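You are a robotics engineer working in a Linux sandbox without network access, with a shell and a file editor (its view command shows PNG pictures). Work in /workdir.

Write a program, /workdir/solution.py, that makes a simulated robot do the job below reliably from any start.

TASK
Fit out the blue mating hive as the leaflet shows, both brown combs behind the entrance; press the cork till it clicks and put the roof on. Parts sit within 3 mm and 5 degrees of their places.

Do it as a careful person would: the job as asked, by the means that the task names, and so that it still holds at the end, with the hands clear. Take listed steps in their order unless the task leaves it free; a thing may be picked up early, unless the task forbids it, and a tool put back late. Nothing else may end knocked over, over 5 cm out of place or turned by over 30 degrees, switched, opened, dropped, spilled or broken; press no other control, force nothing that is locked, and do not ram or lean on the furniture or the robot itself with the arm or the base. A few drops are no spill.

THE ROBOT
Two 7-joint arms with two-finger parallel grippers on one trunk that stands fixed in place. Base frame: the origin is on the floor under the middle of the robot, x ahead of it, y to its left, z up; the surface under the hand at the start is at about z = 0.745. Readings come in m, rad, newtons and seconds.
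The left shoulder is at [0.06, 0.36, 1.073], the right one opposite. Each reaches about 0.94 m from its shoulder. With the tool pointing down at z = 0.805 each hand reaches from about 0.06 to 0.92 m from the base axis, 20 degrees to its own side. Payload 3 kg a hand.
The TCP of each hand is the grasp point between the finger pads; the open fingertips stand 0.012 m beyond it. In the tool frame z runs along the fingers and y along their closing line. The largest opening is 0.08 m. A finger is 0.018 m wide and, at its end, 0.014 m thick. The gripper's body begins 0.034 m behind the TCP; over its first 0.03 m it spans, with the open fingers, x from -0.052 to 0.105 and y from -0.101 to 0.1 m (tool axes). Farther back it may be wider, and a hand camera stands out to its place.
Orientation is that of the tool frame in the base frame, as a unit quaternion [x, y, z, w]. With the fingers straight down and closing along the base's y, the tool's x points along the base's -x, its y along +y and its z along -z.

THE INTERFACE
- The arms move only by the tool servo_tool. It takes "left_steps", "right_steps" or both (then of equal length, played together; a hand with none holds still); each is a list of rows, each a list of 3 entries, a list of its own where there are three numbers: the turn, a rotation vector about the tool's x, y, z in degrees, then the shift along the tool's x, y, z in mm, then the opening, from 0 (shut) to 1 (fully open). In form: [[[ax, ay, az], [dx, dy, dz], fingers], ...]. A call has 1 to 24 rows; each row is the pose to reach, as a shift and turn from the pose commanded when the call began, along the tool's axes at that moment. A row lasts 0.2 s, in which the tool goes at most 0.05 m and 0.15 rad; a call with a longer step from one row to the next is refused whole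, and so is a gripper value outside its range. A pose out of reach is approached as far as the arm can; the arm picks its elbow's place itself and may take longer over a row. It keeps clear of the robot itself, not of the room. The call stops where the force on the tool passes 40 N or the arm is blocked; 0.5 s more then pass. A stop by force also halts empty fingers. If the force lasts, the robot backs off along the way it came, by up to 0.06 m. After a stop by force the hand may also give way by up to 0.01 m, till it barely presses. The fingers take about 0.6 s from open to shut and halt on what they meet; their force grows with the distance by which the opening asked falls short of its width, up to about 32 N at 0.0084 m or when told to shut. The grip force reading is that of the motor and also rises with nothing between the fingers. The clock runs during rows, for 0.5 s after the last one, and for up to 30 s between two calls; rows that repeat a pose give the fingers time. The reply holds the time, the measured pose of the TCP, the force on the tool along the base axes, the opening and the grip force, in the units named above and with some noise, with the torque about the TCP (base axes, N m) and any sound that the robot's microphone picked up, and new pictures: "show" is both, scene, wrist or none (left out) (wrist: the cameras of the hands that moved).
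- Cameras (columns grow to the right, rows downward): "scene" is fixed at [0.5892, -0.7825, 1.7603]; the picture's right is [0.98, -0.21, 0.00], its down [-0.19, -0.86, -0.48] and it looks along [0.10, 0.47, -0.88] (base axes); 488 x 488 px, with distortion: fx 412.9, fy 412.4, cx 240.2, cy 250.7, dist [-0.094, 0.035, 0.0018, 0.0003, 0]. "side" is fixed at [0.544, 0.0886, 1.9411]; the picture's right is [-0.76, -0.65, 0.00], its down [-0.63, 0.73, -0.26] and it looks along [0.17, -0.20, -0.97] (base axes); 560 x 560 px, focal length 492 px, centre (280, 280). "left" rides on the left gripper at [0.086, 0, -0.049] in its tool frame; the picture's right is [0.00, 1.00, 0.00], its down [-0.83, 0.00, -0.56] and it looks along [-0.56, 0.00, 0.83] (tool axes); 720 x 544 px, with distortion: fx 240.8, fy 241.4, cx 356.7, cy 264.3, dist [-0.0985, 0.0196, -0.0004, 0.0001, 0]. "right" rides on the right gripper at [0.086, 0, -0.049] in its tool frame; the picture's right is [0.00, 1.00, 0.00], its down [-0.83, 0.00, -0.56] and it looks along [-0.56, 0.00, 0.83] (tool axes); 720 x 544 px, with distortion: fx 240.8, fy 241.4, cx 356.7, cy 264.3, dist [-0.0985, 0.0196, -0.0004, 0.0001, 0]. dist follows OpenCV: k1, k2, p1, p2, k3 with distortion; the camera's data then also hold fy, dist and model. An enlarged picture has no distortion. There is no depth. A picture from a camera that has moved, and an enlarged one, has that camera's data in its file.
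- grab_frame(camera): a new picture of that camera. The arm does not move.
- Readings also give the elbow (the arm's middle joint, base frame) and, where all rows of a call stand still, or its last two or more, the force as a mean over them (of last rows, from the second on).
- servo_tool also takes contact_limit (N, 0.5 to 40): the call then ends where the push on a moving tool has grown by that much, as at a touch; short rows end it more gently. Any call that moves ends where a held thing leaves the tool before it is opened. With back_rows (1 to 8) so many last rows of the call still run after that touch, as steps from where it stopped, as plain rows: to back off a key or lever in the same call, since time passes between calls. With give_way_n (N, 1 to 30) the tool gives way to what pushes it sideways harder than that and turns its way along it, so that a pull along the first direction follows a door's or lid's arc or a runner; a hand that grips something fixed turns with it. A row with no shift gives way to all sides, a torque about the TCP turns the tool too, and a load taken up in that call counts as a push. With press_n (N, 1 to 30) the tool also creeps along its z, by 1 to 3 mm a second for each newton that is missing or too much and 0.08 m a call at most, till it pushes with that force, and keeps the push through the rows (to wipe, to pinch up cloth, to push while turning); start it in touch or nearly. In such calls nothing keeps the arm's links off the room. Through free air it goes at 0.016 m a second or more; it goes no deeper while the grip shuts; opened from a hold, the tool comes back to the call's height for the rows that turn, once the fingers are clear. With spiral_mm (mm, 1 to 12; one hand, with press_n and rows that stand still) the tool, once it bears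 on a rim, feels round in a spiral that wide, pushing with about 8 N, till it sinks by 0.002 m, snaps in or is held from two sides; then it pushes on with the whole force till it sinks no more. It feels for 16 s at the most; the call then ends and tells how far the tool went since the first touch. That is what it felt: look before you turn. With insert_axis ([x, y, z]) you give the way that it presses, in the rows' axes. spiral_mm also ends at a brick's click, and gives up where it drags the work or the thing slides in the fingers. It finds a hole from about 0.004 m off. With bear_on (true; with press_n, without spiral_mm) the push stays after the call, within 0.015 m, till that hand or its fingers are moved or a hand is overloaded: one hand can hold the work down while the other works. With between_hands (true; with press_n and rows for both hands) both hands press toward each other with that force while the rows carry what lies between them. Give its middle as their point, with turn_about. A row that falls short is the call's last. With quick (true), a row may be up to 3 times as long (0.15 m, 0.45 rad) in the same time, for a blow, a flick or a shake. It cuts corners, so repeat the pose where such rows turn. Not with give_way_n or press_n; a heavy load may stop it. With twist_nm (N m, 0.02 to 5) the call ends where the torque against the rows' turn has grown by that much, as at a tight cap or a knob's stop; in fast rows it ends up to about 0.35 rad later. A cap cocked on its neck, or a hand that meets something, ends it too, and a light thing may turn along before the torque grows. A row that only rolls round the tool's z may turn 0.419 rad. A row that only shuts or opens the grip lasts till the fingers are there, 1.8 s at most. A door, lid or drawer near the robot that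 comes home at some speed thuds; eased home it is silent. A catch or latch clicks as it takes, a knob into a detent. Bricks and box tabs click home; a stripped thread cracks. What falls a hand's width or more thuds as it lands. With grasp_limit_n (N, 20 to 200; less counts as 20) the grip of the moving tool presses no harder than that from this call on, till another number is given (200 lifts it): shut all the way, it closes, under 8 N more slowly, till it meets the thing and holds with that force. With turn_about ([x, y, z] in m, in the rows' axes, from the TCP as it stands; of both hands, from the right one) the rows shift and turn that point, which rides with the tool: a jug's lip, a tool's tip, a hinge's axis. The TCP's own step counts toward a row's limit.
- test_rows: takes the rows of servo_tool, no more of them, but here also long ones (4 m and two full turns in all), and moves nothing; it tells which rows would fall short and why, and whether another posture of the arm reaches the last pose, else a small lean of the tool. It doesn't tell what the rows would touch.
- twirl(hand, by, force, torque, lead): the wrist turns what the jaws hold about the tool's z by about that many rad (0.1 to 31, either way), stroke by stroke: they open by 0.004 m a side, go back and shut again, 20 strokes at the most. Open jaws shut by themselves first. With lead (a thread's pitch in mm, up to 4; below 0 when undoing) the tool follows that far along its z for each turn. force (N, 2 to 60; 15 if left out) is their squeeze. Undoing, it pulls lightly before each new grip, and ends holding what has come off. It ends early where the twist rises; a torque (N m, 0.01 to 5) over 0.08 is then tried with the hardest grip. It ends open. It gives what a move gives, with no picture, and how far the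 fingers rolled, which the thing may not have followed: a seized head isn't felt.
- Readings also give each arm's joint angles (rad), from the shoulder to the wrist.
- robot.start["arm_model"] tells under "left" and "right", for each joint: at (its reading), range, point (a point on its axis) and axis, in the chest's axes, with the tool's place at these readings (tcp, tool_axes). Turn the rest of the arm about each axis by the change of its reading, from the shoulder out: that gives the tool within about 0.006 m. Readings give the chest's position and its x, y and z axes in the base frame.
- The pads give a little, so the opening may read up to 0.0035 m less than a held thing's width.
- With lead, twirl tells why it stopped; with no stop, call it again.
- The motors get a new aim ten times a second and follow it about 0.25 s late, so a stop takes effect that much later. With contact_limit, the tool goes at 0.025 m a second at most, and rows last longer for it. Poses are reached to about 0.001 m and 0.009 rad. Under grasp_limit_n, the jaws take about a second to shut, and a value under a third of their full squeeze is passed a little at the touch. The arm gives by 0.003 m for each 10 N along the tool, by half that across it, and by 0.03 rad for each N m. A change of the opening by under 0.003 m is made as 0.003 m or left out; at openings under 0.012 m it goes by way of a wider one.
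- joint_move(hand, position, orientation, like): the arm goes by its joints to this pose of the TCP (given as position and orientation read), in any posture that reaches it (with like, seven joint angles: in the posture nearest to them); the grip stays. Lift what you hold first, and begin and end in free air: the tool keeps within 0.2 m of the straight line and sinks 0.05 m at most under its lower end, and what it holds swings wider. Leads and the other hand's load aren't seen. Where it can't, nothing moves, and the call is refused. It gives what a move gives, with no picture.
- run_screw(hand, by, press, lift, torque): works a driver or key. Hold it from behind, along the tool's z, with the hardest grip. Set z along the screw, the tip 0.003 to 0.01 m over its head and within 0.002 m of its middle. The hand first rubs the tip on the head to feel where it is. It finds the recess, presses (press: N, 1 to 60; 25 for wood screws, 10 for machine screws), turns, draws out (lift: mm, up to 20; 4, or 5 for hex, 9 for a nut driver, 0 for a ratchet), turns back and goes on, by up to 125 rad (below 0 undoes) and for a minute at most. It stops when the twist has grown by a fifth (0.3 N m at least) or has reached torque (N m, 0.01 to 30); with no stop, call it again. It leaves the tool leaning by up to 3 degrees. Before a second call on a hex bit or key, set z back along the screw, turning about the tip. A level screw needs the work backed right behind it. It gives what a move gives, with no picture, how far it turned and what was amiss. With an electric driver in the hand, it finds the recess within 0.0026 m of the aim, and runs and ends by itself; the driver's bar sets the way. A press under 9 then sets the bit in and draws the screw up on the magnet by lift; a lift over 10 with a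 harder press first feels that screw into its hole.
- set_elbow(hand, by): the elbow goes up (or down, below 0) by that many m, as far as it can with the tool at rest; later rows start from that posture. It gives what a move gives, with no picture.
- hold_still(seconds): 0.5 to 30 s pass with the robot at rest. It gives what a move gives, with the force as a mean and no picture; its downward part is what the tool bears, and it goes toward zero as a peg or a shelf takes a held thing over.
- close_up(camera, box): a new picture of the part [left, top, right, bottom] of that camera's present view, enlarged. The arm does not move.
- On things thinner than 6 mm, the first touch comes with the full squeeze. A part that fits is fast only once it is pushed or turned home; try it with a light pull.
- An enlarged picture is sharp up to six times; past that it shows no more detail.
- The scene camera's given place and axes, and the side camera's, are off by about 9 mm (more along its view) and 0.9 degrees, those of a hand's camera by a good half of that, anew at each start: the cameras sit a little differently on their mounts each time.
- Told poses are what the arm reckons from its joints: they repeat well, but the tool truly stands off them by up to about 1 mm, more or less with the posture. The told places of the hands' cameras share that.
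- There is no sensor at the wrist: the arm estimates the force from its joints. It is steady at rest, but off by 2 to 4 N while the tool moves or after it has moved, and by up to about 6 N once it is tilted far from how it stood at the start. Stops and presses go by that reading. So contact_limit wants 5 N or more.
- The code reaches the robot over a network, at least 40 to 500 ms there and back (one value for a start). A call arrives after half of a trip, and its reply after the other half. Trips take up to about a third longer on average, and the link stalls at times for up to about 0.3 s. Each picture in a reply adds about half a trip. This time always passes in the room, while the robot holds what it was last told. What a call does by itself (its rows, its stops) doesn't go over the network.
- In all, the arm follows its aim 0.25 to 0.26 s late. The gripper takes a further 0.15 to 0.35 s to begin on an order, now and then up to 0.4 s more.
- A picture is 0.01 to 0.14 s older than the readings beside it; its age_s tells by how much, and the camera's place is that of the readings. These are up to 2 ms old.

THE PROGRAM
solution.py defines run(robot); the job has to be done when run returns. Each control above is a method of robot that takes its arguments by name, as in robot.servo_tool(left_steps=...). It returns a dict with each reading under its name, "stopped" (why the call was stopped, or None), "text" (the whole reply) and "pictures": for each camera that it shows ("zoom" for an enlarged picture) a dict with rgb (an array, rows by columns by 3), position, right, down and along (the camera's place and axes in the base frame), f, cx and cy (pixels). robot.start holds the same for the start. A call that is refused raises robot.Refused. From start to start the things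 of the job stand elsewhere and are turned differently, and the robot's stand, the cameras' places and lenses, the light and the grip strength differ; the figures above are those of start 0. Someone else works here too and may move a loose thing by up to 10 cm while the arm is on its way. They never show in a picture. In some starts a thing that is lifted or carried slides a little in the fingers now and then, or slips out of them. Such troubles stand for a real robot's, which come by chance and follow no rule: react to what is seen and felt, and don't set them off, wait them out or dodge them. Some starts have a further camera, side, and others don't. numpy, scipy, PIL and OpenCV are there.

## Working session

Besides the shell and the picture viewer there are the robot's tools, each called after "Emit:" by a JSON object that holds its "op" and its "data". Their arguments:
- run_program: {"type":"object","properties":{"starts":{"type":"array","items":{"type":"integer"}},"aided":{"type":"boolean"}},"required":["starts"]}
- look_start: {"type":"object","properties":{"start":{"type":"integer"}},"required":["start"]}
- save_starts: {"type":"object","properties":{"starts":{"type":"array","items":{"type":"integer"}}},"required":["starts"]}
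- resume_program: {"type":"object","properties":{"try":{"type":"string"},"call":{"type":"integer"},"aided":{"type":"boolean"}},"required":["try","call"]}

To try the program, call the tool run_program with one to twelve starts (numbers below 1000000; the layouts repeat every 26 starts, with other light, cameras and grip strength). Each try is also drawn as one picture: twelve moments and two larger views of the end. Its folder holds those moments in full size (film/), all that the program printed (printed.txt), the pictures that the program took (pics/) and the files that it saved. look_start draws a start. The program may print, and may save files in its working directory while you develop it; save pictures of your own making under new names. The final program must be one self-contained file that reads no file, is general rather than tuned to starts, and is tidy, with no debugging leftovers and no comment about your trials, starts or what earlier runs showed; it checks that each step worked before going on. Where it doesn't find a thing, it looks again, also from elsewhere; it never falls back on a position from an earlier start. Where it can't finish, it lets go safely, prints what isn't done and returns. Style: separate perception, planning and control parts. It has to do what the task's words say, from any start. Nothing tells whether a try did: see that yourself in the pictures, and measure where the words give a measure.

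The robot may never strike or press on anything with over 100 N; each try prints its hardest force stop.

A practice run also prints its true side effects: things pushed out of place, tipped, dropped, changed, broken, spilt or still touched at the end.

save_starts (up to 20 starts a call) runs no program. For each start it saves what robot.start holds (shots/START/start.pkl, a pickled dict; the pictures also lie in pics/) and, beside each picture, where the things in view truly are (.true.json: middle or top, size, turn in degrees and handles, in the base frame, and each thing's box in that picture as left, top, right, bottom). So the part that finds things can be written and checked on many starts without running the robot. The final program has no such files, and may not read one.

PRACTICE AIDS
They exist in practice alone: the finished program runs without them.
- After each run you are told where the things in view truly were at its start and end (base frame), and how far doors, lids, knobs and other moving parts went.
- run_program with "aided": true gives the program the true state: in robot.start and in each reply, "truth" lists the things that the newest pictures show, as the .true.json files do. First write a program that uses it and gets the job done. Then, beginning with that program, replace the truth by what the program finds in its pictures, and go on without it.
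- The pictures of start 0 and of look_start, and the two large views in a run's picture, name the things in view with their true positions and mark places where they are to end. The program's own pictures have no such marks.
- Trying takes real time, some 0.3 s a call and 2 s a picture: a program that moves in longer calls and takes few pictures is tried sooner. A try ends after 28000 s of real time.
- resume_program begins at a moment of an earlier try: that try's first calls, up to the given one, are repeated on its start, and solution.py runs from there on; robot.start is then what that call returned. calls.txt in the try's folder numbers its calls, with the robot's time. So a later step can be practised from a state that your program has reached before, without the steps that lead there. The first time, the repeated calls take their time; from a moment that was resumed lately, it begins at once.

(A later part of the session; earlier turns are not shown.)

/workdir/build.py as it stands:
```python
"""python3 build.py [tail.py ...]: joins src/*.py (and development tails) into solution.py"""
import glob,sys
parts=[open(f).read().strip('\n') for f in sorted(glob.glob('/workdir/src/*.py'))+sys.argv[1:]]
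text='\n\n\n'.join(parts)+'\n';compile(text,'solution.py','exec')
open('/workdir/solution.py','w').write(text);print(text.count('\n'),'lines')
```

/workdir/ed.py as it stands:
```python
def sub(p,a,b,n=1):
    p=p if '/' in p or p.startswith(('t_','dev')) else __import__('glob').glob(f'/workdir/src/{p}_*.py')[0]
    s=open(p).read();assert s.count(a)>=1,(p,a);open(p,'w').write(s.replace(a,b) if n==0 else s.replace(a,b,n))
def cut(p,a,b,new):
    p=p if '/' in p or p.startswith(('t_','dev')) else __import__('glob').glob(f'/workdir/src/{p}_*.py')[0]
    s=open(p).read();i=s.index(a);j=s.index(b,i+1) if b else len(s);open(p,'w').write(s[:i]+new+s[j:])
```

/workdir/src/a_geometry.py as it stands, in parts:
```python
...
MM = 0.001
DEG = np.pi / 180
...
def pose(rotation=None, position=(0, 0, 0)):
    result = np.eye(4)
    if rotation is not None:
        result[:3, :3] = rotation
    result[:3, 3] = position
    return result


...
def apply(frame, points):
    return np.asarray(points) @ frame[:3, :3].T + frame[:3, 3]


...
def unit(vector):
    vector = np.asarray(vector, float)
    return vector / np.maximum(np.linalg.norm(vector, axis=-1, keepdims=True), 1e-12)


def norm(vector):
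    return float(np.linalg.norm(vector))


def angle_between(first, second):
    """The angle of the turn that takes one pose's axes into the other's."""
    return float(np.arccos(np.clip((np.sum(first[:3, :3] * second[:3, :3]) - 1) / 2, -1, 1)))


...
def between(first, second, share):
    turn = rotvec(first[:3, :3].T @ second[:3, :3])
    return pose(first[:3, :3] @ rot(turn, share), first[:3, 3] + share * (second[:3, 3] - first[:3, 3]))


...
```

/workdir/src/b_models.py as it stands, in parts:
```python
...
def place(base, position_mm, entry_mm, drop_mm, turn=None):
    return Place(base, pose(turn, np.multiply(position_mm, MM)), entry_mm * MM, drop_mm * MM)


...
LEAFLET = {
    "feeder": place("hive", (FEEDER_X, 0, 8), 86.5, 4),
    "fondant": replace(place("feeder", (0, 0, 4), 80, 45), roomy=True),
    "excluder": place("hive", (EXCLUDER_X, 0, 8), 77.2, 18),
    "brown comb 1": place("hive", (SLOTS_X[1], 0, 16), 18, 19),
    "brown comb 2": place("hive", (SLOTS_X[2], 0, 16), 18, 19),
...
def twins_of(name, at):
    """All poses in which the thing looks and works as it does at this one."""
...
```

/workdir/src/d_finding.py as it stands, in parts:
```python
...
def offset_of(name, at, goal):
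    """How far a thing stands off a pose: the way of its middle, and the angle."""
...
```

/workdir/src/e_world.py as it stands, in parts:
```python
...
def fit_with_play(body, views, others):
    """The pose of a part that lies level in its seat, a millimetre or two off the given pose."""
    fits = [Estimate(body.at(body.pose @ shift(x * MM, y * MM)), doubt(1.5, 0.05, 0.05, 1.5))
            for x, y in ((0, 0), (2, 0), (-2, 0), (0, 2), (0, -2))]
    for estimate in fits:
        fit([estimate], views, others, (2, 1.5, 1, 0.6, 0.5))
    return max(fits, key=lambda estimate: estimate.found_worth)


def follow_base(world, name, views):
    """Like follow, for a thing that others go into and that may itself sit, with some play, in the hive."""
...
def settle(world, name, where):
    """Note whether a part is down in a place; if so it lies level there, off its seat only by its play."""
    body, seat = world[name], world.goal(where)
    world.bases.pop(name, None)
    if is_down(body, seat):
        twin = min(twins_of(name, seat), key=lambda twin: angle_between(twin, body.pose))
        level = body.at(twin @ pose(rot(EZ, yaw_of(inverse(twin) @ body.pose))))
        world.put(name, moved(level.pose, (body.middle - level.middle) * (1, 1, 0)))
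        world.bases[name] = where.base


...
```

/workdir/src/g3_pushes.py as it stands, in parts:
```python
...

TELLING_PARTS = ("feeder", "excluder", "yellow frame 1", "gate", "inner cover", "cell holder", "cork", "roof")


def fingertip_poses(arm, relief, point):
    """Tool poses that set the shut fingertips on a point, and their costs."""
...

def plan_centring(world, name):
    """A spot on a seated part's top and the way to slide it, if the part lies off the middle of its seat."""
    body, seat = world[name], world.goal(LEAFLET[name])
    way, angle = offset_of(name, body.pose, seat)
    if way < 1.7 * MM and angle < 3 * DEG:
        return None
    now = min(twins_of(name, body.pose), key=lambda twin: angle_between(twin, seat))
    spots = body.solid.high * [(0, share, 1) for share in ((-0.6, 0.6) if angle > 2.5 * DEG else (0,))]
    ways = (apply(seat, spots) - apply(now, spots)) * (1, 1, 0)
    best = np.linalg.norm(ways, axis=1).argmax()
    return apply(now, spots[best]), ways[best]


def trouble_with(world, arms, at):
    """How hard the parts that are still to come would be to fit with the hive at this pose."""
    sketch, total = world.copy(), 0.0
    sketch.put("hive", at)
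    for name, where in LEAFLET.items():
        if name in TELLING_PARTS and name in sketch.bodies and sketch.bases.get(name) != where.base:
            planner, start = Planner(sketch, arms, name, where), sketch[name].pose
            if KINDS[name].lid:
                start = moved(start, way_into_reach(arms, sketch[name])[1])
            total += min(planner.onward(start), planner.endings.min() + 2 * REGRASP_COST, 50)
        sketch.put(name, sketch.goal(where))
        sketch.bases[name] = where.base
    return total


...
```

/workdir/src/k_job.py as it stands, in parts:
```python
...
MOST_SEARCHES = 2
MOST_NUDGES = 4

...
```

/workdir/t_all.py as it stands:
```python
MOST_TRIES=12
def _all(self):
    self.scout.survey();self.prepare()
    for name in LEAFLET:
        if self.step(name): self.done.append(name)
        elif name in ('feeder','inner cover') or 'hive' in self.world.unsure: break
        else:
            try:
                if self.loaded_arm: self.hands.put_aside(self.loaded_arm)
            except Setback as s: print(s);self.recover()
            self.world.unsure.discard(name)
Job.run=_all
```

```bash
cd /workdir; sed -n 175,293p src/c_fitting.py; cat t67.py; cat t_log.py
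```

```text
    contrast = slope / np.sqrt(profile[:, 1:-1].max(2) + 20) * 12
    peak = (slope[:, 2:-2] >= slope[:, 1:-3]) & (slope[:, 2:-2] > slope[:, 3:-1])
    strength = np.where(peak & view.inside(grid[:, 3:-3], 2), contrast[:, 2:-2], 0)
    plainness, tint = ramp(strength, 0.5 + 1.2 * view.grain, 3 + 2.5 * view.grain), np.ones(strength.shape)
    for material in COLOURS.keys() & set(shape.materials.ravel()):
        rows = np.flatnonzero((shape.materials == material).any(1))
        like, expected = likeness(material, profile[rows]), shape.materials[rows] == material
        before, after = np.maximum(like[:, :-6], like[:, 1:-5]), np.maximum(like[:, 5:-1], like[:, 6:])
        for side, seen in enumerate((before, after)):
            tint[rows] *= np.where(expected[:, side, None], 0.1 + 0.9 * ramp(seen, 0, 0.5),
                                   1 - 0.7 * ramp(seen, 0.5, 1) * COLOURS[material].stands_out)
    score = plainness * tint * np.minimum(strength, 25) ** 0.4 * np.exp(-0.5 * (steps[3:-3] / (0.7 * reach)) ** 2)
    rows, best = np.arange(len(pixels)), score.argmax(1)
    left, middle, right = (slope[rows, best + k] for k in (1, 2, 3))
    fraction = np.clip(0.5 * (left - right) / np.minimum(left - 2 * middle + right, -1e-6), -0.5, 0.5)
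    return steps[best + 3] + fraction, plainness[rows, best], tint[rows, best]


@dataclass
class Estimate:
    """A body being fitted: the pose expected of it and how far it may stand off that (shift, turn)."""
    body: Body
    doubt: np.ndarray
    axes: np.ndarray = field(default_factory=lambda: np.eye(3))
    pivot: np.ndarray = None        # the body's point that the shift refers to; its middle if none is given
    expected_worth: float = 0.0     # of its edges in the views
    found_worth: float = 0.0
    bare_worth: float = 0.0         # the same, whatever the colours beside the edges

    def __post_init__(self):
        self.expected = self.body.pose.copy()
        self.body = self.body.at(self.body.pose.copy())
        self.pivot = self.body.solid.centre if self.pivot is None else self.pivot

    @property
    def centre(self):
        return apply(self.body.pose, self.pivot)

    @property
    def support(self):
        """How well the views bear it out, from 0 to 1."""
        return self.found_worth / (self.expected_worth + 10)

    @property
    def assent(self):
        """Like support, for a pose known beforehand: there a full outline also counts in light that spoils colours."""
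        return max(self.support, 0.58 * self.bare_worth / (self.expected_worth + 10))


def doubt(xy_mm, z_mm, tilt_deg, yaw_deg):
    return np.array([xy_mm * MM, xy_mm * MM, z_mm * MM, tilt_deg * DEG, tilt_deg * DEG, yaw_deg * DEG])


def edge_equations(view, estimate, shape, targets):
    """Residuals (px) of outline points against found edges, with derivatives by body pose and camera mount."""
    camera, points = view.camera, apply(estimate.body.pose, shape.local)
    local = apply(inverse(camera), points)
    residual = ((view.project(points) - targets) * shape.normal).sum(1)
    flat = local[:, :2] / local[:, 2:]
    by_local = np.column_stack([shape.normal, -(shape.normal * flat).sum(1)]) * view.focal / local[:, 2:]
    by_point = by_local @ camera[:3, :3].T
    by_body = np.hstack([by_point, np.cross(points - estimate.centre, by_point)])
    return residual, by_body, -np.hstack([by_local, np.cross(local, by_local)])


def fit(estimates, views, others=(), reaches_mm=(4, 2, 1, 0.6), mounts=(), count=350):
    """Move the bodies (and the given camera mounts) till their edges lie on those in the views."""
    size = 6 * (len(estimates) + len(mounts))
    for reach_mm in reaches_mm:
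        matches = []
        for index, estimate in enumerate(estimates):
            body = estimate.body
            for view in views:
                shape = outline(body, view, others, count)
                if len(shape.local):
                    reach = float(np.clip(reach_mm * MM / view.pixel_size(body.middle), 2.5, 60))
                    pixels = view.project(apply(body.pose, shape.local))
                    offset, *weights = find_edges(view, pixels, shape, reach)
                    matches.append((index, view, shape, pixels + offset[:, None] * shape.normal, *weights, reach))
        for tolerance in (0.6, 0.4, 0.3, 0.25):
            normal, gradient = np.zeros((size, size)), np.zeros(size)
            for index, view, shape, targets, plainness, tint, reach in matches:
                residual, by_body, by_mount = edge_equations(view, estimates[index], shape, targets)
                jacobian = np.zeros((len(residual), size))
                jacobian[:, 6 * index:6 * index + 6] = by_body
                if view.mount in mounts:
                    at = 6 * (len(estimates) + list(mounts).index(view.mount))
                    jacobian[:, at:at + 6] = by_mount
                scale = max(tolerance * reach, 0.8)
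                weights = plainness * tint * shape.worth / (1 + (residual / scale) ** 2) ** 2 / (2.5 * scale) ** 2
                normal += jacobian.T @ (jacobian * weights[:, None])
                gradient += jacobian.T @ (residual * weights)
            for index, estimate in enumerate(estimates):
                block, axes = slice(6 * index, 6 * index + 6), np.kron(np.eye(2), estimate.axes)
                stiffness = axes @ np.diag(estimate.doubt ** -2.0) @ axes.T
                off = np.r_[estimate.centre - apply(estimate.expected, estimate.pivot),
                            rotvec(estimate.body.pose[:3, :3] @ estimate.expected[:3, :3].T)]
                normal[block, block] += stiffness
                gradient[block] += stiffness @ off
            for index, mount in enumerate(mounts, len(estimates)):
                block = slice(6 * index, 6 * index + 6)
                normal[block, block] += np.diag(mount.doubt ** -2.0)
                gradient[block] += mount.error / mount.doubt ** 2
            step = -np.linalg.solve(normal, gradient).reshape(-1, 6)
            for estimate, change in zip(estimates, step):
                centre = estimate.centre
                estimate.body.pose = pose(rot(change[3:]), centre + change[:3]) @ shift(*-centre) @ estimate.body.pose
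            for mount, change in zip(mounts, step[len(estimates):]):
                mount.error = mount.error + change
    for estimate in estimates:
        estimate.expected_worth = estimate.found_worth = estimate.bare_worth = 0.0
    for index, view, shape, targets, plainness, tint, _ in matches:
        estimate = estimates[index]
        residual = edge_equations(view, estimate, shape, targets)[0]
        slack = np.where((shape.materials == "shade").any(1), 1.4, 0.55) * MM
        close = np.abs(residual) < np.maximum(slack / view.pixel_size(estimate.body.middle), 1.3)
        estimate.expected_worth += shape.worth.sum()
        estimate.found_worth += (shape.worth * plainness * tint)[close].sum()
        estimate.bare_worth += (shape.worth * plainness)[close].sum()
from dev import *
V,ms=runlog('043_start78',80,93);v=V[92];w=v.world;H=w['hive'].pose
loc=lambda b:(apply(inverse(H),b.middle)[:2]/MM-(85,0)).round(1)
print([(n,loc(V[n].world['feeder'])) for n in V]);follow(w,'hive',[v]);H=w['hive'].pose;fs=[]
for x,y in ((0,0),(2,0),(-2,0),(0,2),(0,-2)):
    e=Estimate(w['feeder'].at(w['feeder'].pose@shift(x*MM,y*MM)),doubt(1.5,.05,.05,1.5));fit([e],[v],w.without('feeder'),(2,1.5,1,.6,.5));print(x,y,loc(e.body),f'{e.found_worth:.0f}/{e.expected_worth:.0f} bare {e.bare_worth:.0f}')
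    f=f'/tmp/d{x}{y}.png';Image.fromarray(draw(v,[e.body],w.without('feeder'),scale=2,crop=True)).save(f);fs.append(f)
os.system('python3 tools_mont.py /tmp/m.jpg 5 320 '+' '.join(fs))
# ---- development tail: logs fits and saves overlays
import pickle,time,os,traceback
from PIL import Image
np.set_printoptions(suppress=True,linewidth=170,precision=2)
_J=[];_T0=time.time();_N=[0];_LOG=[];_JOB=[None];_TRUTH={}
_NAMES={'hive':'mating hive body','frame board':'frame board','roof board':'hive roof board','feeder':'hive feeder','fondant':'bee fondant','excluder':'queen excluder','gate':'entrance gate','inner cover':'inner cover','cell holder':'queen cell holder','cork':'feed hole cork','roof':'hive roof','brown':'brown comb frame','yellow':'yellow foundation frame'}
_MSG=[];_print=print
def print(*a,**k):
    _print(*a,**k)
    if not str(a[0]).startswith(('[',' ')):_MSG.append(str(a[0])[:70])
def _p(*a): print(f'[{_N[0]} {time.time()-_T0:.0f}s]',*a,flush=True)
def _d(a,b,frame=None):
    R=np.eye(3) if frame is None else frame[:3,:3]
    return f'{((a[:3,3]-b[:3,3])@R*1000).round(1)} {(rotvec(a[:3,:3]@b[:3,:3].T)@R/DEG).round(1)}'
def _tr(name,T):
    r=_TRUTH.get(_NAMES[name if name in _NAMES else name.split()[0]])
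    if not r: return ''
    m=apply(T,KINDS[name].solid.centre);t=min(r,key=lambda t:norm(m-t['centre']))
    return f" true{((m-t['centre'])*1000).round(1)} tilt {tilt_of(T)/DEG:.0f}/{t['tilt']}"
def _draw(tag,views,bodies,others):
    for k,view in enumerate(views):
        im=view.rgb.copy();n=0
        for b in bodies:
            s=outline(b,view,[o for o in list(bodies)+list(others) if o is not b and o.name!=b.name],700)
            if not len(s.local): continue
            px=view.project(apply(b.pose,s.local));off,w,tt=find_edges(view,px,s,3);w=w*tt;n+=len(px)
            for p,o,ww in zip(px,off,w):
                cv2.circle(im,tuple(int(round(a*16)) for a in (p-0.5)),14,(0,255,0) if abs(o)<1.5 and ww>0.3 else (255,0,255),-1,cv2.LINE_AA,4)
        if n or len(views)<3: Image.fromarray(im).save(f'o{view.number:03d}_{tag.replace(" ","")}.jpg',quality=85)
class _Spy:
    def __init__(s,r): s._r=r;s.start=r.start;s.Refused=r.Refused
    def __getattr__(s,n):
        f=getattr(s._r,n)
        def g(**k):
            r=f(**k);_N[0]+=1
            if 'left_position' in r:_J.append((_N[0],n,r['time_s'],[(r[s+'_position'],r[s+'_orientation'],r[s+'_joint angles'],r[s+'_elbow'],r[s+'_width']) for s in('left','right')]))
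            if r.get('truth'):
                tr=r['truth'];names={t['name'] for t in tr}
                for nm in names:_TRUTH[nm]=[t for t in tr if t['name']==nm]
            extra=[l for l in r['text'].split('\n') if 'joints allow' not in l and not l.startswith(('time_s','left_','right_','chest','Picture','picture','truth'))and l.strip()]
            if n=='servo_tool' and (r['stopped'] or extra):
                side='left' if 'left_steps' in k else 'right'
                _p('   reply',r['stopped'],' | '.join(extra)[:260],'F',np.array(r[side+'_ft_force']),'z %.1f'%(r[side+'_position'][2]*1000))
            return r
        return g
_look=Arm.look
def _look2(self,*a,**k):
    v=_look(self,*a,**k);v.number=_N[0];w=_JOB[0].world
    _LOG.append(dict(n=_N[0],side=self.side,rgb=cv2.imencode('.png',v.rgb)[1],position=v.told[:3,3],right=v.told[:3,0],down=v.told[:3,1],along=v.told[:3,2],f=v.focal,cx=v.centre[0],cy=v.centre[1],width=self.width,mount=self.mount.error.copy(),other=[(a.tool,a.width,a.held and (a.held.name,a.held.pose)) for a in _JOB[0].mover.arms if a is not self][0],held=self.held and (self.held.name,self.held.pose),world={n:b.pose for n,b in w.bodies.items()},bases=dict(w.bases),truth=dict(_TRUTH)))
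    return v
Arm.look=_look2
_fit=fit;_LAST=[None]
def fit(e,*a,**k):
    _fit(e,*a,**k)
    if _LAST[0] is None:_LAST[0]=e[0]
_follow=follow;_fit_near=fit_near;_NEAR=[]
def fit_near(*a):
    _NEAR.append(_fit_near(*a));return _NEAR[-1]
def follow(world,name,views):
    old=world[name].pose;_NEAR.clear();r=_follow(world,name,views);e=_NEAR[0]
    _p('follow',name,r,f'{e.support:.2f}/{e.expected_worth:.0f} a{e.assent:.2f}',_d(e.body.pose,old,old),_tr(name,e.body.pose))
    if len(views)<4:_draw('f'+name,views,[e.body],world.without(name))
    return r
_locate=locate
def locate(world,name,views,*a):
    r=_locate(world,name,views,*a)
    _p('locate',name,f'{r:.2f}',world.bases.get(name,''),(world[name].middle*1000).round() if r else '',f'yaw {yaw_of(world[name].pose)/DEG:.0f}' if r else '',_tr(name,world[name].pose) if r else '')
    if r and views[0].number>25:_draw('l'+name,views,[world[name]],world.without(name))
    return r
_fit_load=fit_load
def fit_load(load,tool,views,others):
    e=_fit_load(load,tool,views,others);_p('load',load.name,f'{e.support:.2f}/{e.expected_worth:.0f}',_d(e.body.pose,load.pose,tool),_tr(load.name,e.body.pose))
    _draw('h'+load.name,views,[e.body],others);return e
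_pin=pin
def pin(view,body,others):
    _LAST[0]=None;r=_pin(view,body,others);_p('pin',f'{_LAST[0].support:.2f}',(view.mount.error[:3]/MM).round(1),(view.mount.error[3:]/DEG).round(2));return r
_share=colour_share
def colour_share(body,views,others,*a):
    r=_share(body,views,others,*a)
    if a:_p('share',body.name,f'{r:.2f}')
    return r
_fit_seated=fit_seated
def fit_seated(world,name,where,views):
    e=_fit_seated(world,name,where,views)
    if e:
        g=min(twins_of(name,world.goal(where)),key=lambda t:angle_between(t,e.body.pose));w,a=offset_of(name,e.body.pose,g)
        _p('SEAT',name,f'{e.support:.2f}/{e.expected_worth:.0f} off {w/MM:.1f}mm {a/DEG:.1f}deg',_d(e.body.pose,g,g),_tr(name,e.body.pose));_draw('s'+name,views,[e.body],world.without(name))
    return e
def _wrap(cls,name,before=None,after=None):
    f=getattr(cls,name)
    def g(self,*a,**k):
        if before:_p(name,before(self,*a))
        r=f(self,*a,**k)
        if after:_p(name,'->',after(self,r,*a))
        return r
    setattr(cls,name,g)
def _leg(l):
    if l is None: return 'NONE'
    t=l.start@l.grasp.hold;e=_JOB[0].world.goal(l.where)@l.grasp.hold
    return f'{l.arm.side[0]} c={l.cost:.1f} w={l.grasp.width/MM:.0f} tcp={(l.grasp.hold[:3,3]/MM).round().astype(int).tolist()} lean={lean_of(t)/DEG:.0f} hd={heading_of(t)/DEG:.0f} to {l.where.base} lean={lean_of(e)/DEG:.0f} hd={heading_of(e)/DEG:.0f}'
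_wrap(Planner,'from_table',after=lambda s,r,*a:_leg(r));_wrap(Planner,'from_hand',after=lambda s,r,*a:_leg(r))
_wrap(Scout,'calibrate',after=lambda s,r,arm,*a:f'{arm.side} {r} {(arm.mount.error[:3]*1000).round(1)} {(arm.mount.error[3:]/DEG).round(2)}'+_tr('hive',s.world['hive'].pose))
_wrap(Hands,'grip',after=lambda s,r,arm,*a:f'width {arm.width/MM:.1f} F {arm.force}')
_wrap(Hands,'insert',after=lambda s,r,arm,where,side:f'{r} above seat {_d(arm.load.pose,s.world.goal(where),s.world.goal(where))} F {arm.force}')
_wrap(Arm,'unwind',before=lambda a,t:f'{a.side} {a.joints}',after=lambda a,r,t:f'{a.joints}')
_wrap(Hands,'slide',before=lambda s,n,l:_leg(l)+f' {l.where.seat[:2,3]} {yaw_of(l.where.seat)/DEG:.0f}')
_wrap(Hands,'stroke',before=lambda s,a,t,n,w,f:f'{n} {w/MM} lean {lean_of(t)/DEG:.0f}');_wrap(Hands,'drag',before=lambda s,n:n);_wrap(Hands,'put_aside',before=lambda s,a:a.held.name)
_wrap(Hands,'press',after=lambda s,r,*a:[a.clicked for a in s.mover.arms]);_wrap(Hands,'draw_out',before=lambda s,n,l:f'c={l.cost:.1f} w={l.grasp.width/MM:.0f} lean={lean_of(l.start@l.grasp.hold)/DEG:.0f} hd={heading_of(l.start@l.grasp.hold)/DEG:.0f}')
_wrap(Hands,'shove',before=lambda s,n,v:f'{v.arm.side[0]} c={v.cost:.1f} o={v.opening} at {(v.tool[:3,3]*1000).round()} lean {lean_of(v.tool)/DEG:.0f} hd {heading_of(v.tool)/DEG:.0f} way {(v.way*1000).round()}')
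_SNAPS={}
def _snap(job,name):
    w=job.world
    if name not in _SNAPS:
        st={k:v for k,v in job.mover.arms[0].robot.start.items() if k in('arm_model','chest axes','chest position')}
        st['pictures']={a.side:{k:(v.shape if k=='rgb' else v) for k,v in a.lens.items()} for a in job.mover.arms}
        _SNAPS[name]=dict(n=_N[0],start=st,poses={n:b.pose for n,b in w.bodies.items()},bases=dict(w.bases),unsure=set(w.unsure),table=w.table,done=list(job.done),
          arms=[dict(error=a.mount.error.copy(),aim=a.aim,opening=a.opening,reply={k:v for k,v in a.reply.items() if k.startswith(a.side)}) for a in job.mover.arms])
        pickle.dump(_SNAPS,open('snaps.pkl','wb'))
    return '=========== '+name+' '+' '.join(str(a.joints[:3].round(1)) for a in job.mover.arms)
_wrap(Job,"step",before=_snap)
_init=Job.__init__
def _init2(self,robot):_init(self,robot);_JOB[0]=self
Job.__init__=_init2
_run=run
def run(robot):
    try:_run(_Spy(robot))
    except Exception: print(traceback.format_exc())
    finally:
        print(' '*3000+'|'.join(m for m in _MSG)[-400:]); pickle.dump(_LOG,open('log.pkl','wb'));pickle.dump(_J,open('joints.pkl','wb'));_p('end')
```

```bash
cd /workdir; cp -r src /tmp/src_bak9; cat > e1.py <<'EOF'
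from ed import *
sub('e','''    return max(fits, key=lambda estimate: estimate.found_worth)


def follow_base''','''    return max(fits, key=lambda estimate: estimate.found_worth + estimate.bare_worth)


def follow_base''')
cut('g3','def plan_centring','def trouble_with','''def plan_centring(world, name):
    """A spot on a seated part's top and the way to slide it, if it lies off its seat or off the leaflet's place."""
    body, where = world[name], LEAFLET[name]
    seat = world.goal(where)
    drawn = nearest_twin(name, world.goal(LEAFLET[where.base]) @ where.seat, seat)
    way, angle = np.max([offset_of(name, body.pose, at) for at in (seat, drawn)], axis=0)
    if way < 1.9 * MM and angle < 3.3 * DEG:
        return None
    goal, now = between(seat, drawn, 0.5), nearest_twin(name, body.pose, seat)
    shares = (-0.6, 0.6) if angle_between(now, goal) > 2.5 * DEG else (0,)
    spots = body.solid.high * [(0, share, 1) for share in shares]
    ways = (apply(goal, spots) - apply(now, spots)) * (1, 1, 0)
    best = np.linalg.norm(ways, axis=1).argmax()
    return apply(now, spots[best]), ways[best] + LOST_MOTION * unit(ways[best])


''')
sub('g3','''"cork", "roof")

''','''"cork", "roof")
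LOST_MOTION = 0.8 * MM      # by which a thing lags behind the fingertips that draw it

''')
sub('k','MOST_NUDGES = 4','MOST_NUDGES = 6')
sub('e','''        twin = min(twins_of(name, seat), key=lambda twin: angle_between(twin, body.pose))
''','''        twin = nearest_twin(name, seat, body.pose)
''')
open('src/b_models.py','a').write('''

def nearest_twin(name, at, other):
    """The twin of a pose that is turned least against another pose."""
    return min(twins_of(name, at), key=lambda twin: angle_between(twin, other))
''')
EOF
python3 e1.py; grep -n "min(twins_of" src/*.py; tail -c 400 src/b_models.py; sed -n 1,10p src/g3_pushes.py; grep -n "def plan_centring" -A20 src/g3_pushes.py; grep -n "def between" -A8 src/a_geometry.py; awk 'length>120{print FILENAME": "FNR}' src/*.py; python3 mkres.py 043_start75 fondant fondant
```

```text
src/b_models.py:267:    return min(twins_of(name, at), key=lambda twin: angle_between(twin, other))
i), EZ * KINDS[name].solid.high[2])
    return np.array([at @ pose(rot(EZ, 2 * np.pi * k / count)) @ flip
                     for flip in (np.eye(4), overturned)[:1 + KINDS[name].flips] for k in range(count)])


def nearest_twin(name, at, other):
    """The twin of a pose that is turned least against another pose."""
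    return min(twins_of(name, at), key=lambda twin: angle_between(twin, other))
# ======================================================================================
# Planning, part 4: pressing on things and moving them along the table
# ======================================================================================

TELLING_PARTS = ("feeder", "excluder", "yellow frame 1", "gate", "inner cover", "cell holder", "cork", "roof")
LOST_MOTION = 0.8 * MM      # by which a thing lags behind the fingertips that draw it


def fingertip_poses(arm, relief, point):
    """Tool poses that set the shut fingertips on a point, and their costs."""
91:def plan_centring(world, name):
92-    """A spot on a seated part's top and the way to slide it, if it lies off its seat or off the leaflet's place."""
93-    body, where = world[name], LEAFLET[name]
94-    seat = world.goal(where)
95-    drawn = nearest_twin(name, world.goal(LEAFLET[where.base]) @ where.seat, seat)
96-    way, angle = np.max([offset_of(name, body.pose, at) for at in (seat, drawn)], axis=0)
97-    if way < 1.9 * MM and angle < 3.3 * DEG:
98-        return None
99-    goal, now = between(seat, drawn, 0.5), nearest_twin(name, body.pose, seat)
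100-    shares = (-0.6, 0.6) if angle_between(now, goal) > 2.5 * DEG else (0,)
101-    spots = body.solid.high * [(0, share, 1) for share in shares]
102-    ways = (apply(goal, spots) - apply(now, spots)) * (1, 1, 0)
103-    best = np.linalg.norm(ways, axis=1).argmax()
104-    return apply(now, spots[best]), ways[best] + LOST_MOTION * unit(ways[best])
105-
106-
107-def trouble_with(world, arms, at):
108-    """How hard the parts that are still to come would be to fit with the hive at this pose."""
109-    sketch, total = world.copy(), 0.0
110-    sketch.put("hive", at)
111-    for name, where in LEAFLET.items():
106:def between(first, second, share):
107-    turn = rotvec(first[:3, :3].T @ second[:3, :3])
108-    return pose(first[:3, :3] @ rot(turn, share), first[:3, 3] + share * (second[:3, 3] - first[:3, 3]))
109-
110-
111-class Piece:
112-    """A convex solid: the hull of points given in millimetres."""
113-
114-    def __init__(self, points, material):
3296 lines
resume 043_start75 call 59
```

```bash
cd /workdir; cat > e1.py <<'EOF'
from ed import *
sub('g3','''    shares = (-0.6, 0.6) if angle_between(now, goal) > 2.5 * DEG else (0,)
    spots = body.solid.high * [(0, share, 1) for share in shares]
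''','''    spots = body.solid.high * [(0, share, 1) for share in ((-0.6, 0.6) if angle > 3 * DEG else (0,))]
''')
EOF
python3 e1.py; python3 mkres.py 043_start75 fondant fondant
```

```text
3295 lines
resume 043_start75 call 59
```

Emit:
{"op": "resume_program", "data": {"try": "043_start75", "call": 59, "aided": true}}

```text
start 75: the program ran to its end; ended at 262 s after 37 calls; force stops 0; side effects: none; picture: runs/044_start75/film.png
truly, at the start (base frame, m): mating hive body middle [0.78, -0.095, 0.795], turned 95.0 degrees; yellow foundation frame middle [0.788, -0.434, 0.804], turned -92.0 degrees; brown comb frame middle [0.784, -0.563, 0.804], turned -92.0 degrees; brown comb frame middle [0.789, -0.391, 0.804], turned -92.0 degrees; yellow foundation frame middle [0.787, -0.477, 0.804], turned -92.0 degrees; yellow foundation frame middle [0.785, -0.52, 0.804], turned -92.0 degrees; queen excluder middle [0.791, -0.338, 0.799], turned -92.0 degrees; hive feeder middle [0.646, -0.564, 0.799], turned -61.0 degrees; bee fondant middle [0.65, -0.468, 0.79], turned -92.0 degrees; entrance gate middle [0.593, -0.344, 0.763], turned -121.0 degrees; inner cover middle [0.666, 0.229, 0.767], turned -85.0 degrees; queen cell holder middle [0.679, -0.394, 0.784], turned -92.0 degrees; hive roof middle [0.891, 0.234, 0.788], turned -38.0 degrees; feed hole cork middle [0.681, -0.339, 0.794], turned -92.0 degrees; hive roof board middle [0.746, 0.236, 0.751], turned -85.0 degrees; frame board middle [0.722, -0.45, 0.79], turned -92.0 degrees
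truly, at the end (base frame, m): mating hive body middle [0.694, -0.049, 0.795], turned 165.0 degrees; yellow foundation frame middle [0.788, -0.434, 0.804], turned -92.0 degrees; brown comb frame middle [0.784, -0.563, 0.804], turned -92.0 degrees; brown comb frame middle [0.789, -0.391, 0.804], turned -92.0 degrees; yellow foundation frame middle [0.787, -0.477, 0.804], turned -92.0 degrees; yellow foundation frame middle [0.785, -0.52, 0.804], turned -92.0 degrees; queen excluder middle [0.791, -0.338, 0.799], turned -92.0 degrees; hive feeder middle [0.61, -0.038, 0.795], turned -15.0 degrees; bee fondant middle [0.609, -0.038, 0.79], turned -15.0 degrees; entrance gate middle [0.593, -0.344, 0.763], turned -121.0 degrees; inner cover middle [0.666, 0.229, 0.767], turned -85.0 degrees; queen cell holder middle [0.679, -0.394, 0.784], turned -92.0 degrees; hive roof middle [0.891, 0.234, 0.788], turned -38.0 degrees; feed hole cork middle [0.681, -0.339, 0.794], turned -92.0 degrees; frame board middle [0.722, -0.45, 0.79], turned -92.0 degrees
                                                                                                                                                                                                                                                                                                                                                                                                                                                                                                                                                                                                                                                                                                                                                                                                                                                                                                                                                                                                                                                                                                                                                                                                                                                                                                                                                                                      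                                                                                                                                                                                                                                                                                                                                                                                                                                                                                                                                                                                                                                                                                                                                                                                                                                                                                                                                                                                                                                                                                                                                                                        The hive is fitted out.
[96 324s] end
```

```bash
cd /workdir; grep -E "SEAT|stroke|fondant:" runs/044_start75/printed.txt | cut -c1-200; python3 mkres.py 043_start85 fondant fondant
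```

```text
[85 291s] SEAT fondant 0.79/506 off 4.5mm 0.2deg [-2.7 -3.6  0. ] [ 0.  -0.   0.2]  true[-0.6 -0.5 -0.2] tilt 0/0
[85 291s] stroke fondant [-4.78 -3.91 -0.  ] lean 0
[95 319s] SEAT fondant 0.86/467 off 0.1mm 0.0deg [ 0.   0.1 -0. ] [ 0. -0. -0.]  true[ 0.3 -0.1 -0.3] tilt 0/0
3295 lines
resume 043_start85 call 57
```

```bash
cd /workdir; python3 build.py t_log.py
```

```text
3261 lines
```

Emit:
{"op": "run_program", "data": {"starts": [86,87,88,89,90,91,92,93,94,95,96,97]}}

```text
start 86: the program ran to its end; ended at 717 s after 283 calls; force stops 0; side effects: hive gate is still touched; picture: runs/045_start86/film.png
truly, at the start (base frame, m): mating hive body middle [0.832, -0.111, 0.795], turned 107.0 degrees; yellow foundation frame middle [0.845, -0.426, 0.804], turned -90.0 degrees; brown comb frame middle [0.845, -0.555, 0.804], turned -90.0 degrees; brown comb frame middle [0.845, -0.383, 0.804], turned -90.0 degrees; yellow foundation frame middle [0.845, -0.469, 0.804], turned -90.0 degrees; yellow foundation frame middle [0.845, -0.512, 0.804], turned -90.0 degrees; queen excluder middle [0.845, -0.331, 0.799], turned -90.0 degrees; hive feeder middle [0.73, -0.563, 0.799], turned 5.0 degrees; bee fondant middle [0.676, -0.46, 0.79], turned 114.0 degrees; entrance gate middle [0.631, -0.393, 0.754], turned 173.0 degrees; inner cover middle [0.738, 0.255, 0.767], turned 75.0 degrees; queen cell holder middle [0.777, -0.432, 0.766], turned -134.0 degrees; hive roof middle [0.92, 0.27, 0.788], turned -90.0 degrees; feed hole cork middle [0.735, -0.335, 0.794], turned -90.0 degrees; frame board middle [0.78, -0.445, 0.79], turned -90.0 degrees; hive roof board middle [0.85, 0.27, 0.751], turned -90.0 degrees
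truly, at the end (base frame, m): mating hive body middle [0.702, -0.061, 0.795], turned 87.0 degrees; yellow foundation frame middle [0.69, -0.059, 0.799], turned -93.0 degrees; brown comb frame middle [0.69, -0.092, 0.799], turned -93.0 degrees; brown comb frame middle [0.687, -0.123, 0.799], turned -93.0 degrees; yellow foundation frame middle [0.693, -0.027, 0.799], turned -93.0 degrees; yellow foundation frame middle [0.684, -0.155, 0.799], turned -93.0 degrees; queen excluder middle [0.692, -0.008, 0.795], turned -93.0 degrees; hive feeder middle [0.696, 0.026, 0.795], turned -93.0 degrees; bee fondant middle [0.695, 0.024, 0.79], turned 87.0 degrees; entrance gate middle [0.69, -0.432, 0.963], turned -180.0 degrees; inner cover middle [0.738, 0.255, 0.767], turned 75.0 degrees; queen cell holder middle [0.777, -0.432, 0.766], turned -134.0 degrees; hive roof middle [0.92, 0.27, 0.788], turned -90.0 degrees; feed hole cork middle [0.735, -0.335, 0.794], turned -90.0 degrees; frame board middle [0.78, -0.445, 0.79], turned -90.0 degrees
                                                                                                                                                                                                                                                                                                                                                                                                                                                                                                                                                                                                                                                                                                                                                                                                                                                                                                                                                                                                                                                                                                                                                                                                                                                                                                                                                                                             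                                                                                                                                                                                                                                                                                                                                                                                                                                                                                                                                                                                                                                                                                                                                                                      right arm did not get there: out of reach|gate: the right arm did not get there: out of reach|gate: the right arm did not get there: out of reach|gate: the right arm did not get there: out of reach|gate: the right arm did not get there: out of reach|gate: the right arm did not get there: out of reach|the right arm did not get there: out of reach|Not done: gate, inner cover, cell holder, cork, roof
[267 2091s] end

start 87: the program ran to its end; ended at 854 s after 352 calls; force stops 0; side effects: none; picture: runs/045_start87/film.png
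truly, at the start (base frame, m): mating hive body middle [0.748, -0.127, 0.795], turned -5.0 degrees; yellow foundation frame middle [0.799, -0.41, 0.804], turned -87.0 degrees; brown comb frame middle [0.806, -0.539, 0.804], turned -87.0 degrees; brown comb frame middle [0.796, -0.367, 0.804], turned -87.0 degrees; yellow foundation frame middle [0.801, -0.453, 0.804], turned -87.0 degrees; yellow foundation frame middle [0.803, -0.496, 0.804], turned -87.0 degrees; queen excluder middle [0.794, -0.314, 0.799], turned -87.0 degrees; hive feeder middle [0.672, -0.575, 0.799], turned 138.0 degrees; bee fondant middle [0.664, -0.456, 0.79], turned -87.0 degrees; entrance gate middle [0.628, -0.411, 0.762], turned -102.0 degrees; inner cover middle [0.661, 0.218, 0.767], turned 64.0 degrees; queen cell holder middle [0.687, -0.38, 0.784], turned -87.0 degrees; hive roof middle [0.861, 0.238, 0.788], turned -87.0 degrees; feed hole cork middle [0.684, -0.325, 0.794], turned -87.0 degrees; frame board middle [0.735, -0.433, 0.79], turned -87.0 degrees
truly, at the end (base frame, m): mating hive body middle [0.748, -0.127, 0.795], turned -5.0 degrees; yellow foundation frame middle [0.654, -0.108, 0.799], turned -5.0 degrees; brown comb frame middle [0.687, -0.11, 0.799], turned -5.0 degrees; brown comb frame middle [0.718, -0.113, 0.799], turned -5.0 degrees; yellow foundation frame middle [0.75, -0.115, 0.799], turned -5.0 degrees; yellow foundation frame middle [0.782, -0.117, 0.799], turned -5.0 degrees; queen excluder middle [0.801, -0.119, 0.795], turned -5.0 degrees; hive feeder middle [0.835, -0.123, 0.795], turned 175.0 degrees; bee fondant middle [0.835, -0.124, 0.79], turned -6.0 degrees; entrance gate middle [0.697, -0.182, 0.779], turned -5.0 degrees; inner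 cover middle [0.749, -0.115, 0.849], turned -4.0 degrees; queen cell holder middle [0.702, -0.112, 0.837], turned -71.0 degrees; hive roof middle [0.749, -0.113, 0.862], turned -5.0 degrees; feed hole cork middle [0.833, -0.121, 0.847], turned -102.0 degrees; frame board middle [0.735, -0.433, 0.79], turned -87.0 degrees
                                                                                                                                                                                                                                                                                                                                                                                                                                                                                                                                                                                                                                                                                                                                                                                                                                                                                                                                                                                                                                                                                                                                                                                                                                                                                                                                                                                                                                                                                                                                                                                                                                                                                                                                                                                                                                                                                                                                                                                                                                                                                                                                                            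                                                                                                                                                                                                                                                                                                                                                                                                The hive is fitted out.
[352 1975s] end

start 88: the program ran to its end; ended at 2091 s after 610 calls; force stops 0; side effects: none; picture: runs/045_start88/film.png
truly, at the start (base frame, m): mating hive body middle [0.727, -0.098, 0.795], turned -98.0 degrees; yellow foundation frame middle [0.845, -0.426, 0.804], turned -90.0 degrees; brown comb frame middle [0.845, -0.555, 0.804], turned -90.0 degrees; brown comb frame middle [0.845, -0.383, 0.804], turned -90.0 degrees; yellow foundation frame middle [0.845, -0.469, 0.804], turned -90.0 degrees; yellow foundation frame middle [0.845, -0.512, 0.804], turned -90.0 degrees; queen excluder middle [0.845, -0.331, 0.799], turned -90.0 degrees; hive feeder middle [0.705, -0.579, 0.799], turned 143.0 degrees; bee fondant middle [0.703, -0.474, 0.79], turned 80.0 degrees; entrance gate middle [0.663, -0.362, 0.782], turned -90.0 degrees; inner cover middle [0.69, 0.267, 0.766], turned -125.0 degrees; queen cell holder middle [0.735, -0.39, 0.784], turned -90.0 degrees; hive roof middle [0.953, 0.226, 0.785], turned -109.0 degrees; feed hole cork middle [0.735, -0.335, 0.794], turned -90.0 degrees; frame board middle [0.78, -0.445, 0.79], turned -90.0 degrees; hive roof board middle [0.842, 0.269, 0.751], turned -93.0 degrees
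truly, at the end (base frame, m): mating hive body middle [0.727, -0.098, 0.795], turned -98.0 degrees; yellow foundation frame middle [0.753, -0.006, 0.799], turned -98.0 degrees; brown comb frame middle [0.743, -0.069, 0.799], turned -98.0 degrees; brown comb frame middle [0.748, -0.038, 0.799], turned -98.0 degrees; yellow foundation frame middle [0.74, -0.101, 0.799], turned -98.0 degrees; yellow foundation frame middle [0.737, -0.133, 0.799], turned -98.0 degrees; queen excluder middle [0.732, -0.151, 0.795], turned -97.0 degrees; hive feeder middle [0.729, -0.185, 0.795], turned 82.0 degrees; bee fondant middle [0.728, -0.185, 0.79], turned 83.0 degrees; entrance gate middle [0.675, -0.044, 0.779], turned -98.0 degrees; inner cover middle [0.74, -0.101, 0.849], turned -98.0 degrees; queen cell holder middle [0.745, -0.055, 0.837], turned -43.0 degrees; hive roof middle [0.74, -0.099, 0.862], turned -97.0 degrees; feed hole cork middle [0.728, -0.185, 0.847], turned -73.0 degrees; frame board middle [0.78, -0.445, 0.79], turned -90.0 degrees
                                                                                                                                                                                                                                                                                                                                                                                                                                                                                                                                                                                                                                                                                                                                                                                                                                                                                                                                                                                                                                                                                                                                                                                                                                                                                                                                                                                        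                                                                                                                                                                                                                                                                                                                                                                                                                                                                                                                                                                                                                                                                                                                                                                                                                                    fondant: no hand can get at it|fondant: no hand can get at it|fondant: no hand can get at it|fondant: no hand can get at it|fondant: no hand can get at it|fondant: no hand can get at it|fondant: no hand can get at it|fondant: no hand can get at it|fondant: the fondant is not where it was|fondant: no hand can get at it|The hive is fitted out.
[610 3659s] end

start 89: the program ran to its end; ended at 1273 s after 516 calls; force stops 0; side effects: none; picture: runs/045_start89/film.png
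truly, at the start (base frame, m): mating hive body middle [0.717, -0.076, 0.795], turned -150.0 degrees; yellow foundation frame middle [0.854, -0.408, 0.804], turned -84.0 degrees; brown comb frame middle [0.867, -0.536, 0.804], turned -84.0 degrees; brown comb frame middle [0.85, -0.365, 0.804], turned -84.0 degrees; yellow foundation frame middle [0.858, -0.451, 0.804], turned -84.0 degrees; yellow foundation frame middle [0.863, -0.494, 0.804], turned -84.0 degrees; queen excluder middle [0.845, -0.313, 0.799], turned -84.0 degrees; hive feeder middle [0.767, -0.54, 0.799], turned -1.0 degrees; bee fondant middle [0.722, -0.46, 0.79], turned -84.0 degrees; entrance gate middle [0.624, -0.335, 0.75], turned -175.0 degrees; inner cover middle [0.73, 0.205, 0.767], turned 74.0 degrees; queen cell holder middle [0.712, -0.421, 0.766], turned 31.0 degrees; hive roof middle [0.895, 0.253, 0.788], turned -94.0 degrees; feed hole cork middle [0.736, -0.328, 0.794], turned -84.0 degrees; frame board middle [0.791, -0.433, 0.79], turned -84.0 degrees; hive roof board middle [0.826, 0.258, 0.751], turned -94.0 degrees
truly, at the end (base frame, m): mating hive body middle [0.688, -0.064, 0.795], turned -170.0 degrees; yellow foundation frame middle [0.689, -0.077, 0.799], turned 10.0 degrees; brown comb frame middle [0.72, -0.071, 0.799], turned 10.0 degrees; brown comb frame middle [0.752, -0.065, 0.799], turned 9.0 degrees; yellow foundation frame middle [0.657, -0.081, 0.799], turned 10.0 degrees; yellow foundation frame middle [0.784, -0.061, 0.799], turned 10.0 degrees; queen excluder middle [0.639, -0.084, 0.795], turned 10.0 degrees; hive feeder middle [0.606, -0.092, 0.795], turned -170.0 degrees; bee fondant middle [0.607, -0.091, 0.79], turned 8.0 degrees; entrance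 gate middle [0.724, 0.002, 0.779], turned -170.0 degrees; inner cover middle [0.689, -0.078, 0.849], turned -170.0 degrees; queen cell holder middle [0.735, -0.071, 0.838], turned -92.0 degrees; hive roof middle [0.691, -0.076, 0.862], turned 10.0 degrees; feed hole cork middle [0.606, -0.092, 0.847], turned -55.0 degrees; frame board middle [0.796, -0.433, 0.79], turned -85.0 degrees
                                                                                                                                                                                                                                                                                                                                                                                                                                                                                                                                                                                                                                                                                                                                                                                                                                                                                                                                                                                                                                                                                                                                                                                                                                                                                                                                                                                                                                                                                                                                                                                                                                                                                                                                                                                                                                                                                                                                                                                                                                                                                           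                                                                         holder: the right hand touched something on its way down|cell holder: the right hand touched something on its way down|cell holder: the right hand touched something on its way down|cell holder: the right hand touched something on its way down|cell holder: the right hand touched something on its way down|roof: the left arm did not get there: stopped in row 9 (left hand): th|The hive is fitted out.
[516 2418s] end

start 90: the program ran to its end; ended at 797 s after 338 calls; force stops 0; side effects: none; picture: runs/045_start90/film.png
truly, at the start (base frame, m): mating hive body middle [0.698, -0.155, 0.795], turned -91.0 degrees; yellow foundation frame middle [0.833, -0.424, 0.804], turned -88.0 degrees; brown comb frame middle [0.838, -0.553, 0.804], turned -88.0 degrees; brown comb frame middle [0.832, -0.381, 0.804], turned -88.0 degrees; yellow foundation frame middle [0.835, -0.467, 0.804], turned -88.0 degrees; yellow foundation frame middle [0.837, -0.51, 0.804], turned -88.0 degrees; queen excluder middle [0.83, -0.328, 0.799], turned -88.0 degrees; hive feeder middle [0.701, -0.548, 0.799], turned -88.0 degrees; bee fondant middle [0.698, -0.468, 0.79], turned -88.0 degrees; entrance gate middle [0.649, -0.367, 0.782], turned -88.0 degrees; inner cover middle [0.709, 0.182, 0.767], turned 79.0 degrees; queen cell holder middle [0.722, -0.392, 0.784], turned -88.0 degrees; hive roof middle [0.925, 0.226, 0.788], turned 100.0 degrees; feed hole cork middle [0.72, -0.337, 0.794], turned -88.0 degrees
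truly, at the end (base frame, m): mating hive body middle [0.661, -0.119, 0.795], turned -92.0 degrees; yellow foundation frame middle [0.674, -0.121, 0.799], turned -92.0 degrees; brown comb frame middle [0.676, -0.089, 0.799], turned -92.0 degrees; brown comb frame middle [0.676, -0.057, 0.799], turned -92.0 degrees; yellow foundation frame middle [0.676, -0.025, 0.799], turned -92.0 degrees; yellow foundation frame middle [0.673, -0.153, 0.799], turned -91.0 degrees; queen excluder middle [0.672, -0.172, 0.795], turned -92.0 degrees; hive feeder middle [0.67, -0.206, 0.795], turned 88.0 degrees; bee fondant middle [0.671, -0.206, 0.79], turned -92.0 degrees; entrance gate middle [0.604, -0.071, 0.779], turned -92.0 degrees; inner cover middle [0.674, -0.121, 0.849], turned -92.0 degrees; queen cell holder middle [0.676, -0.074, 0.837], turned -58.0 degrees; hive roof middle [0.674, -0.118, 0.862], turned 88.0 degrees; feed hole cork middle [0.67, -0.205, 0.847], turned -74.0 degrees; frame board middle [0.769, -0.446, 0.79], turned -88.0 degrees
                                                                                                                                                                                                                                                                                                                                                                                                                                                                                                                                                                                                                                                                                                                                                                                                                                                                                                                                                                                                                                                                                                                                                                                                                                                                                                                                                                                      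                                                                                                                                                                                                                                                                                                                                                                                                                                                                                                                                                                                                                                                                                                                                                                                                                                                                                                                                                                                                                                                                                                                               feeder: the feeder is not where it was|The hive is fitted out.
[338 1980s] end

start 91: the program ran to its end; ended at 1121 s after 435 calls; force stops 0; side effects: none; picture: runs/045_start91/film.png
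truly, at the start (base frame, m): mating hive body middle [0.761, -0.135, 0.795], turned 142.0 degrees; yellow foundation frame middle [0.845, -0.426, 0.804], turned -90.0 degrees; brown comb frame middle [0.845, -0.555, 0.804], turned -90.0 degrees; brown comb frame middle [0.845, -0.383, 0.804], turned -90.0 degrees; yellow foundation frame middle [0.845, -0.469, 0.804], turned -90.0 degrees; yellow foundation frame middle [0.845, -0.512, 0.804], turned -90.0 degrees; queen excluder middle [0.845, -0.33, 0.799], turned -90.0 degrees; hive feeder middle [0.68, -0.543, 0.799], turned 82.0 degrees; bee fondant middle [0.708, -0.465, 0.79], turned -90.0 degrees; entrance gate middle [0.638, -0.303, 0.75], turned -6.0 degrees; inner cover middle [0.702, 0.141, 0.767], turned -84.0 degrees; queen cell holder middle [0.735, -0.39, 0.784], turned -90.0 degrees; hive roof middle [0.938, 0.176, 0.786], turned -174.0 degrees; feed hole cork middle [0.735, -0.335, 0.794], turned -90.0 degrees; hive roof board middle [0.85, 0.27, 0.751], turned -90.0 degrees; frame board middle [0.78, -0.445, 0.79], turned -90.0 degrees
truly, at the end (base frame, m): mating hive body middle [0.718, -0.109, 0.795], turned -173.0 degrees; yellow foundation frame middle [0.687, -0.126, 0.799], turned 7.0 degrees; brown comb frame middle [0.782, -0.114, 0.799], turned 7.0 degrees; brown comb frame middle [0.75, -0.119, 0.799], turned 7.0 degrees; yellow foundation frame middle [0.718, -0.121, 0.799], turned 7.0 degrees; yellow foundation frame middle [0.814, -0.11, 0.799], turned 7.0 degrees; queen excluder middle [0.668, -0.128, 0.795], turned 7.0 degrees; hive feeder middle [0.637, -0.131, 0.795], turned -173.0 degrees; bee fondant middle [0.636, -0.132, 0.79], turned 8.0 degrees; entrance gate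 middle [0.758, -0.045, 0.779], turned -173.0 degrees; inner cover middle [0.719, -0.122, 0.849], turned -173.0 degrees; queen cell holder middle [0.766, -0.117, 0.838], turned -64.0 degrees; hive roof middle [0.72, -0.122, 0.862], turned -173.0 degrees; feed hole cork middle [0.635, -0.132, 0.847], turned -74.0 degrees; frame board middle [0.78, -0.445, 0.79], turned -90.0 degrees
                                                                                                                                                                                                                                                                                                                                                                                                                                                                                                                                                                                                                                                                                                                                                                                                                                                                                                                                                                                                                                                                                                                                                                                                                                                                                                                                                                                                                                                                                                                                                                                                                                                                                                                                                                                                                                                                                                                                                                                                                                                                                               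                                                                                                                                                                                                                                                                                                                               gate: the right arm did not get there: stopped in row 6 (right hand): |gate: the right hand touched something on its way down|The hive is fitted out.
[435 2360s] end

start 92: the program ran to its end; ended at 995 s after 409 calls; force stops 0; side effects: none; picture: runs/045_start92/film.png
truly, at the start (base frame, m): mating hive body middle [0.708, -0.188, 0.795], turned 85.0 degrees; yellow foundation frame middle [0.801, -0.495, 0.804], turned -92.0 degrees; brown comb frame middle [0.796, -0.624, 0.804], turned -92.0 degrees; brown comb frame middle [0.803, -0.452, 0.804], turned -92.0 degrees; yellow foundation frame middle [0.8, -0.538, 0.804], turned -92.0 degrees; yellow foundation frame middle [0.798, -0.581, 0.804], turned -92.0 degrees; queen excluder middle [0.805, -0.399, 0.799], turned -92.0 degrees; hive feeder middle [0.66, -0.609, 0.799], turned -92.0 degrees; bee fondant middle [0.663, -0.529, 0.79], turned -92.0 degrees; entrance gate middle [0.567, -0.413, 0.75], turned 0.0 degrees; inner cover middle [0.66, 0.129, 0.767], turned 53.0 degrees; queen cell holder middle [0.714, -0.498, 0.766], turned 13.0 degrees; hive roof middle [0.944, 0.182, 0.784], turned -95.0 degrees; feed hole cork middle [0.695, -0.4, 0.794], turned -92.0 degrees; hive roof board middle [0.785, 0.215, 0.751], turned -87.0 degrees
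truly, at the end (base frame, m): mating hive body middle [0.708, -0.188, 0.795], turned 85.0 degrees; yellow foundation frame middle [0.687, -0.281, 0.799], turned -94.0 degrees; brown comb frame middle [0.694, -0.218, 0.799], turned -95.0 degrees; brown comb frame middle [0.69, -0.25, 0.799], turned -95.0 degrees; yellow foundation frame middle [0.696, -0.186, 0.799], turned -95.0 degrees; yellow foundation frame middle [0.699, -0.155, 0.799], turned -95.0 degrees; queen excluder middle [0.699, -0.135, 0.795], turned -95.0 degrees; hive feeder middle [0.702, -0.101, 0.795], turned -95.0 degrees; bee fondant middle [0.702, -0.103, 0.79], turned -97.0 degrees; entrance gate middle [0.762, -0.24, 0.779], turned 85.0 degrees; inner cover middle [0.695, -0.187, 0.849], turned 86.0 degrees; queen cell holder middle [0.692, -0.234, 0.838], turned -111.0 degrees; hive roof middle [0.694, -0.186, 0.862], turned -95.0 degrees; feed hole cork middle [0.702, -0.103, 0.847], turned -61.0 degrees; frame board middle [0.736, -0.511, 0.79], turned -92.0 degrees
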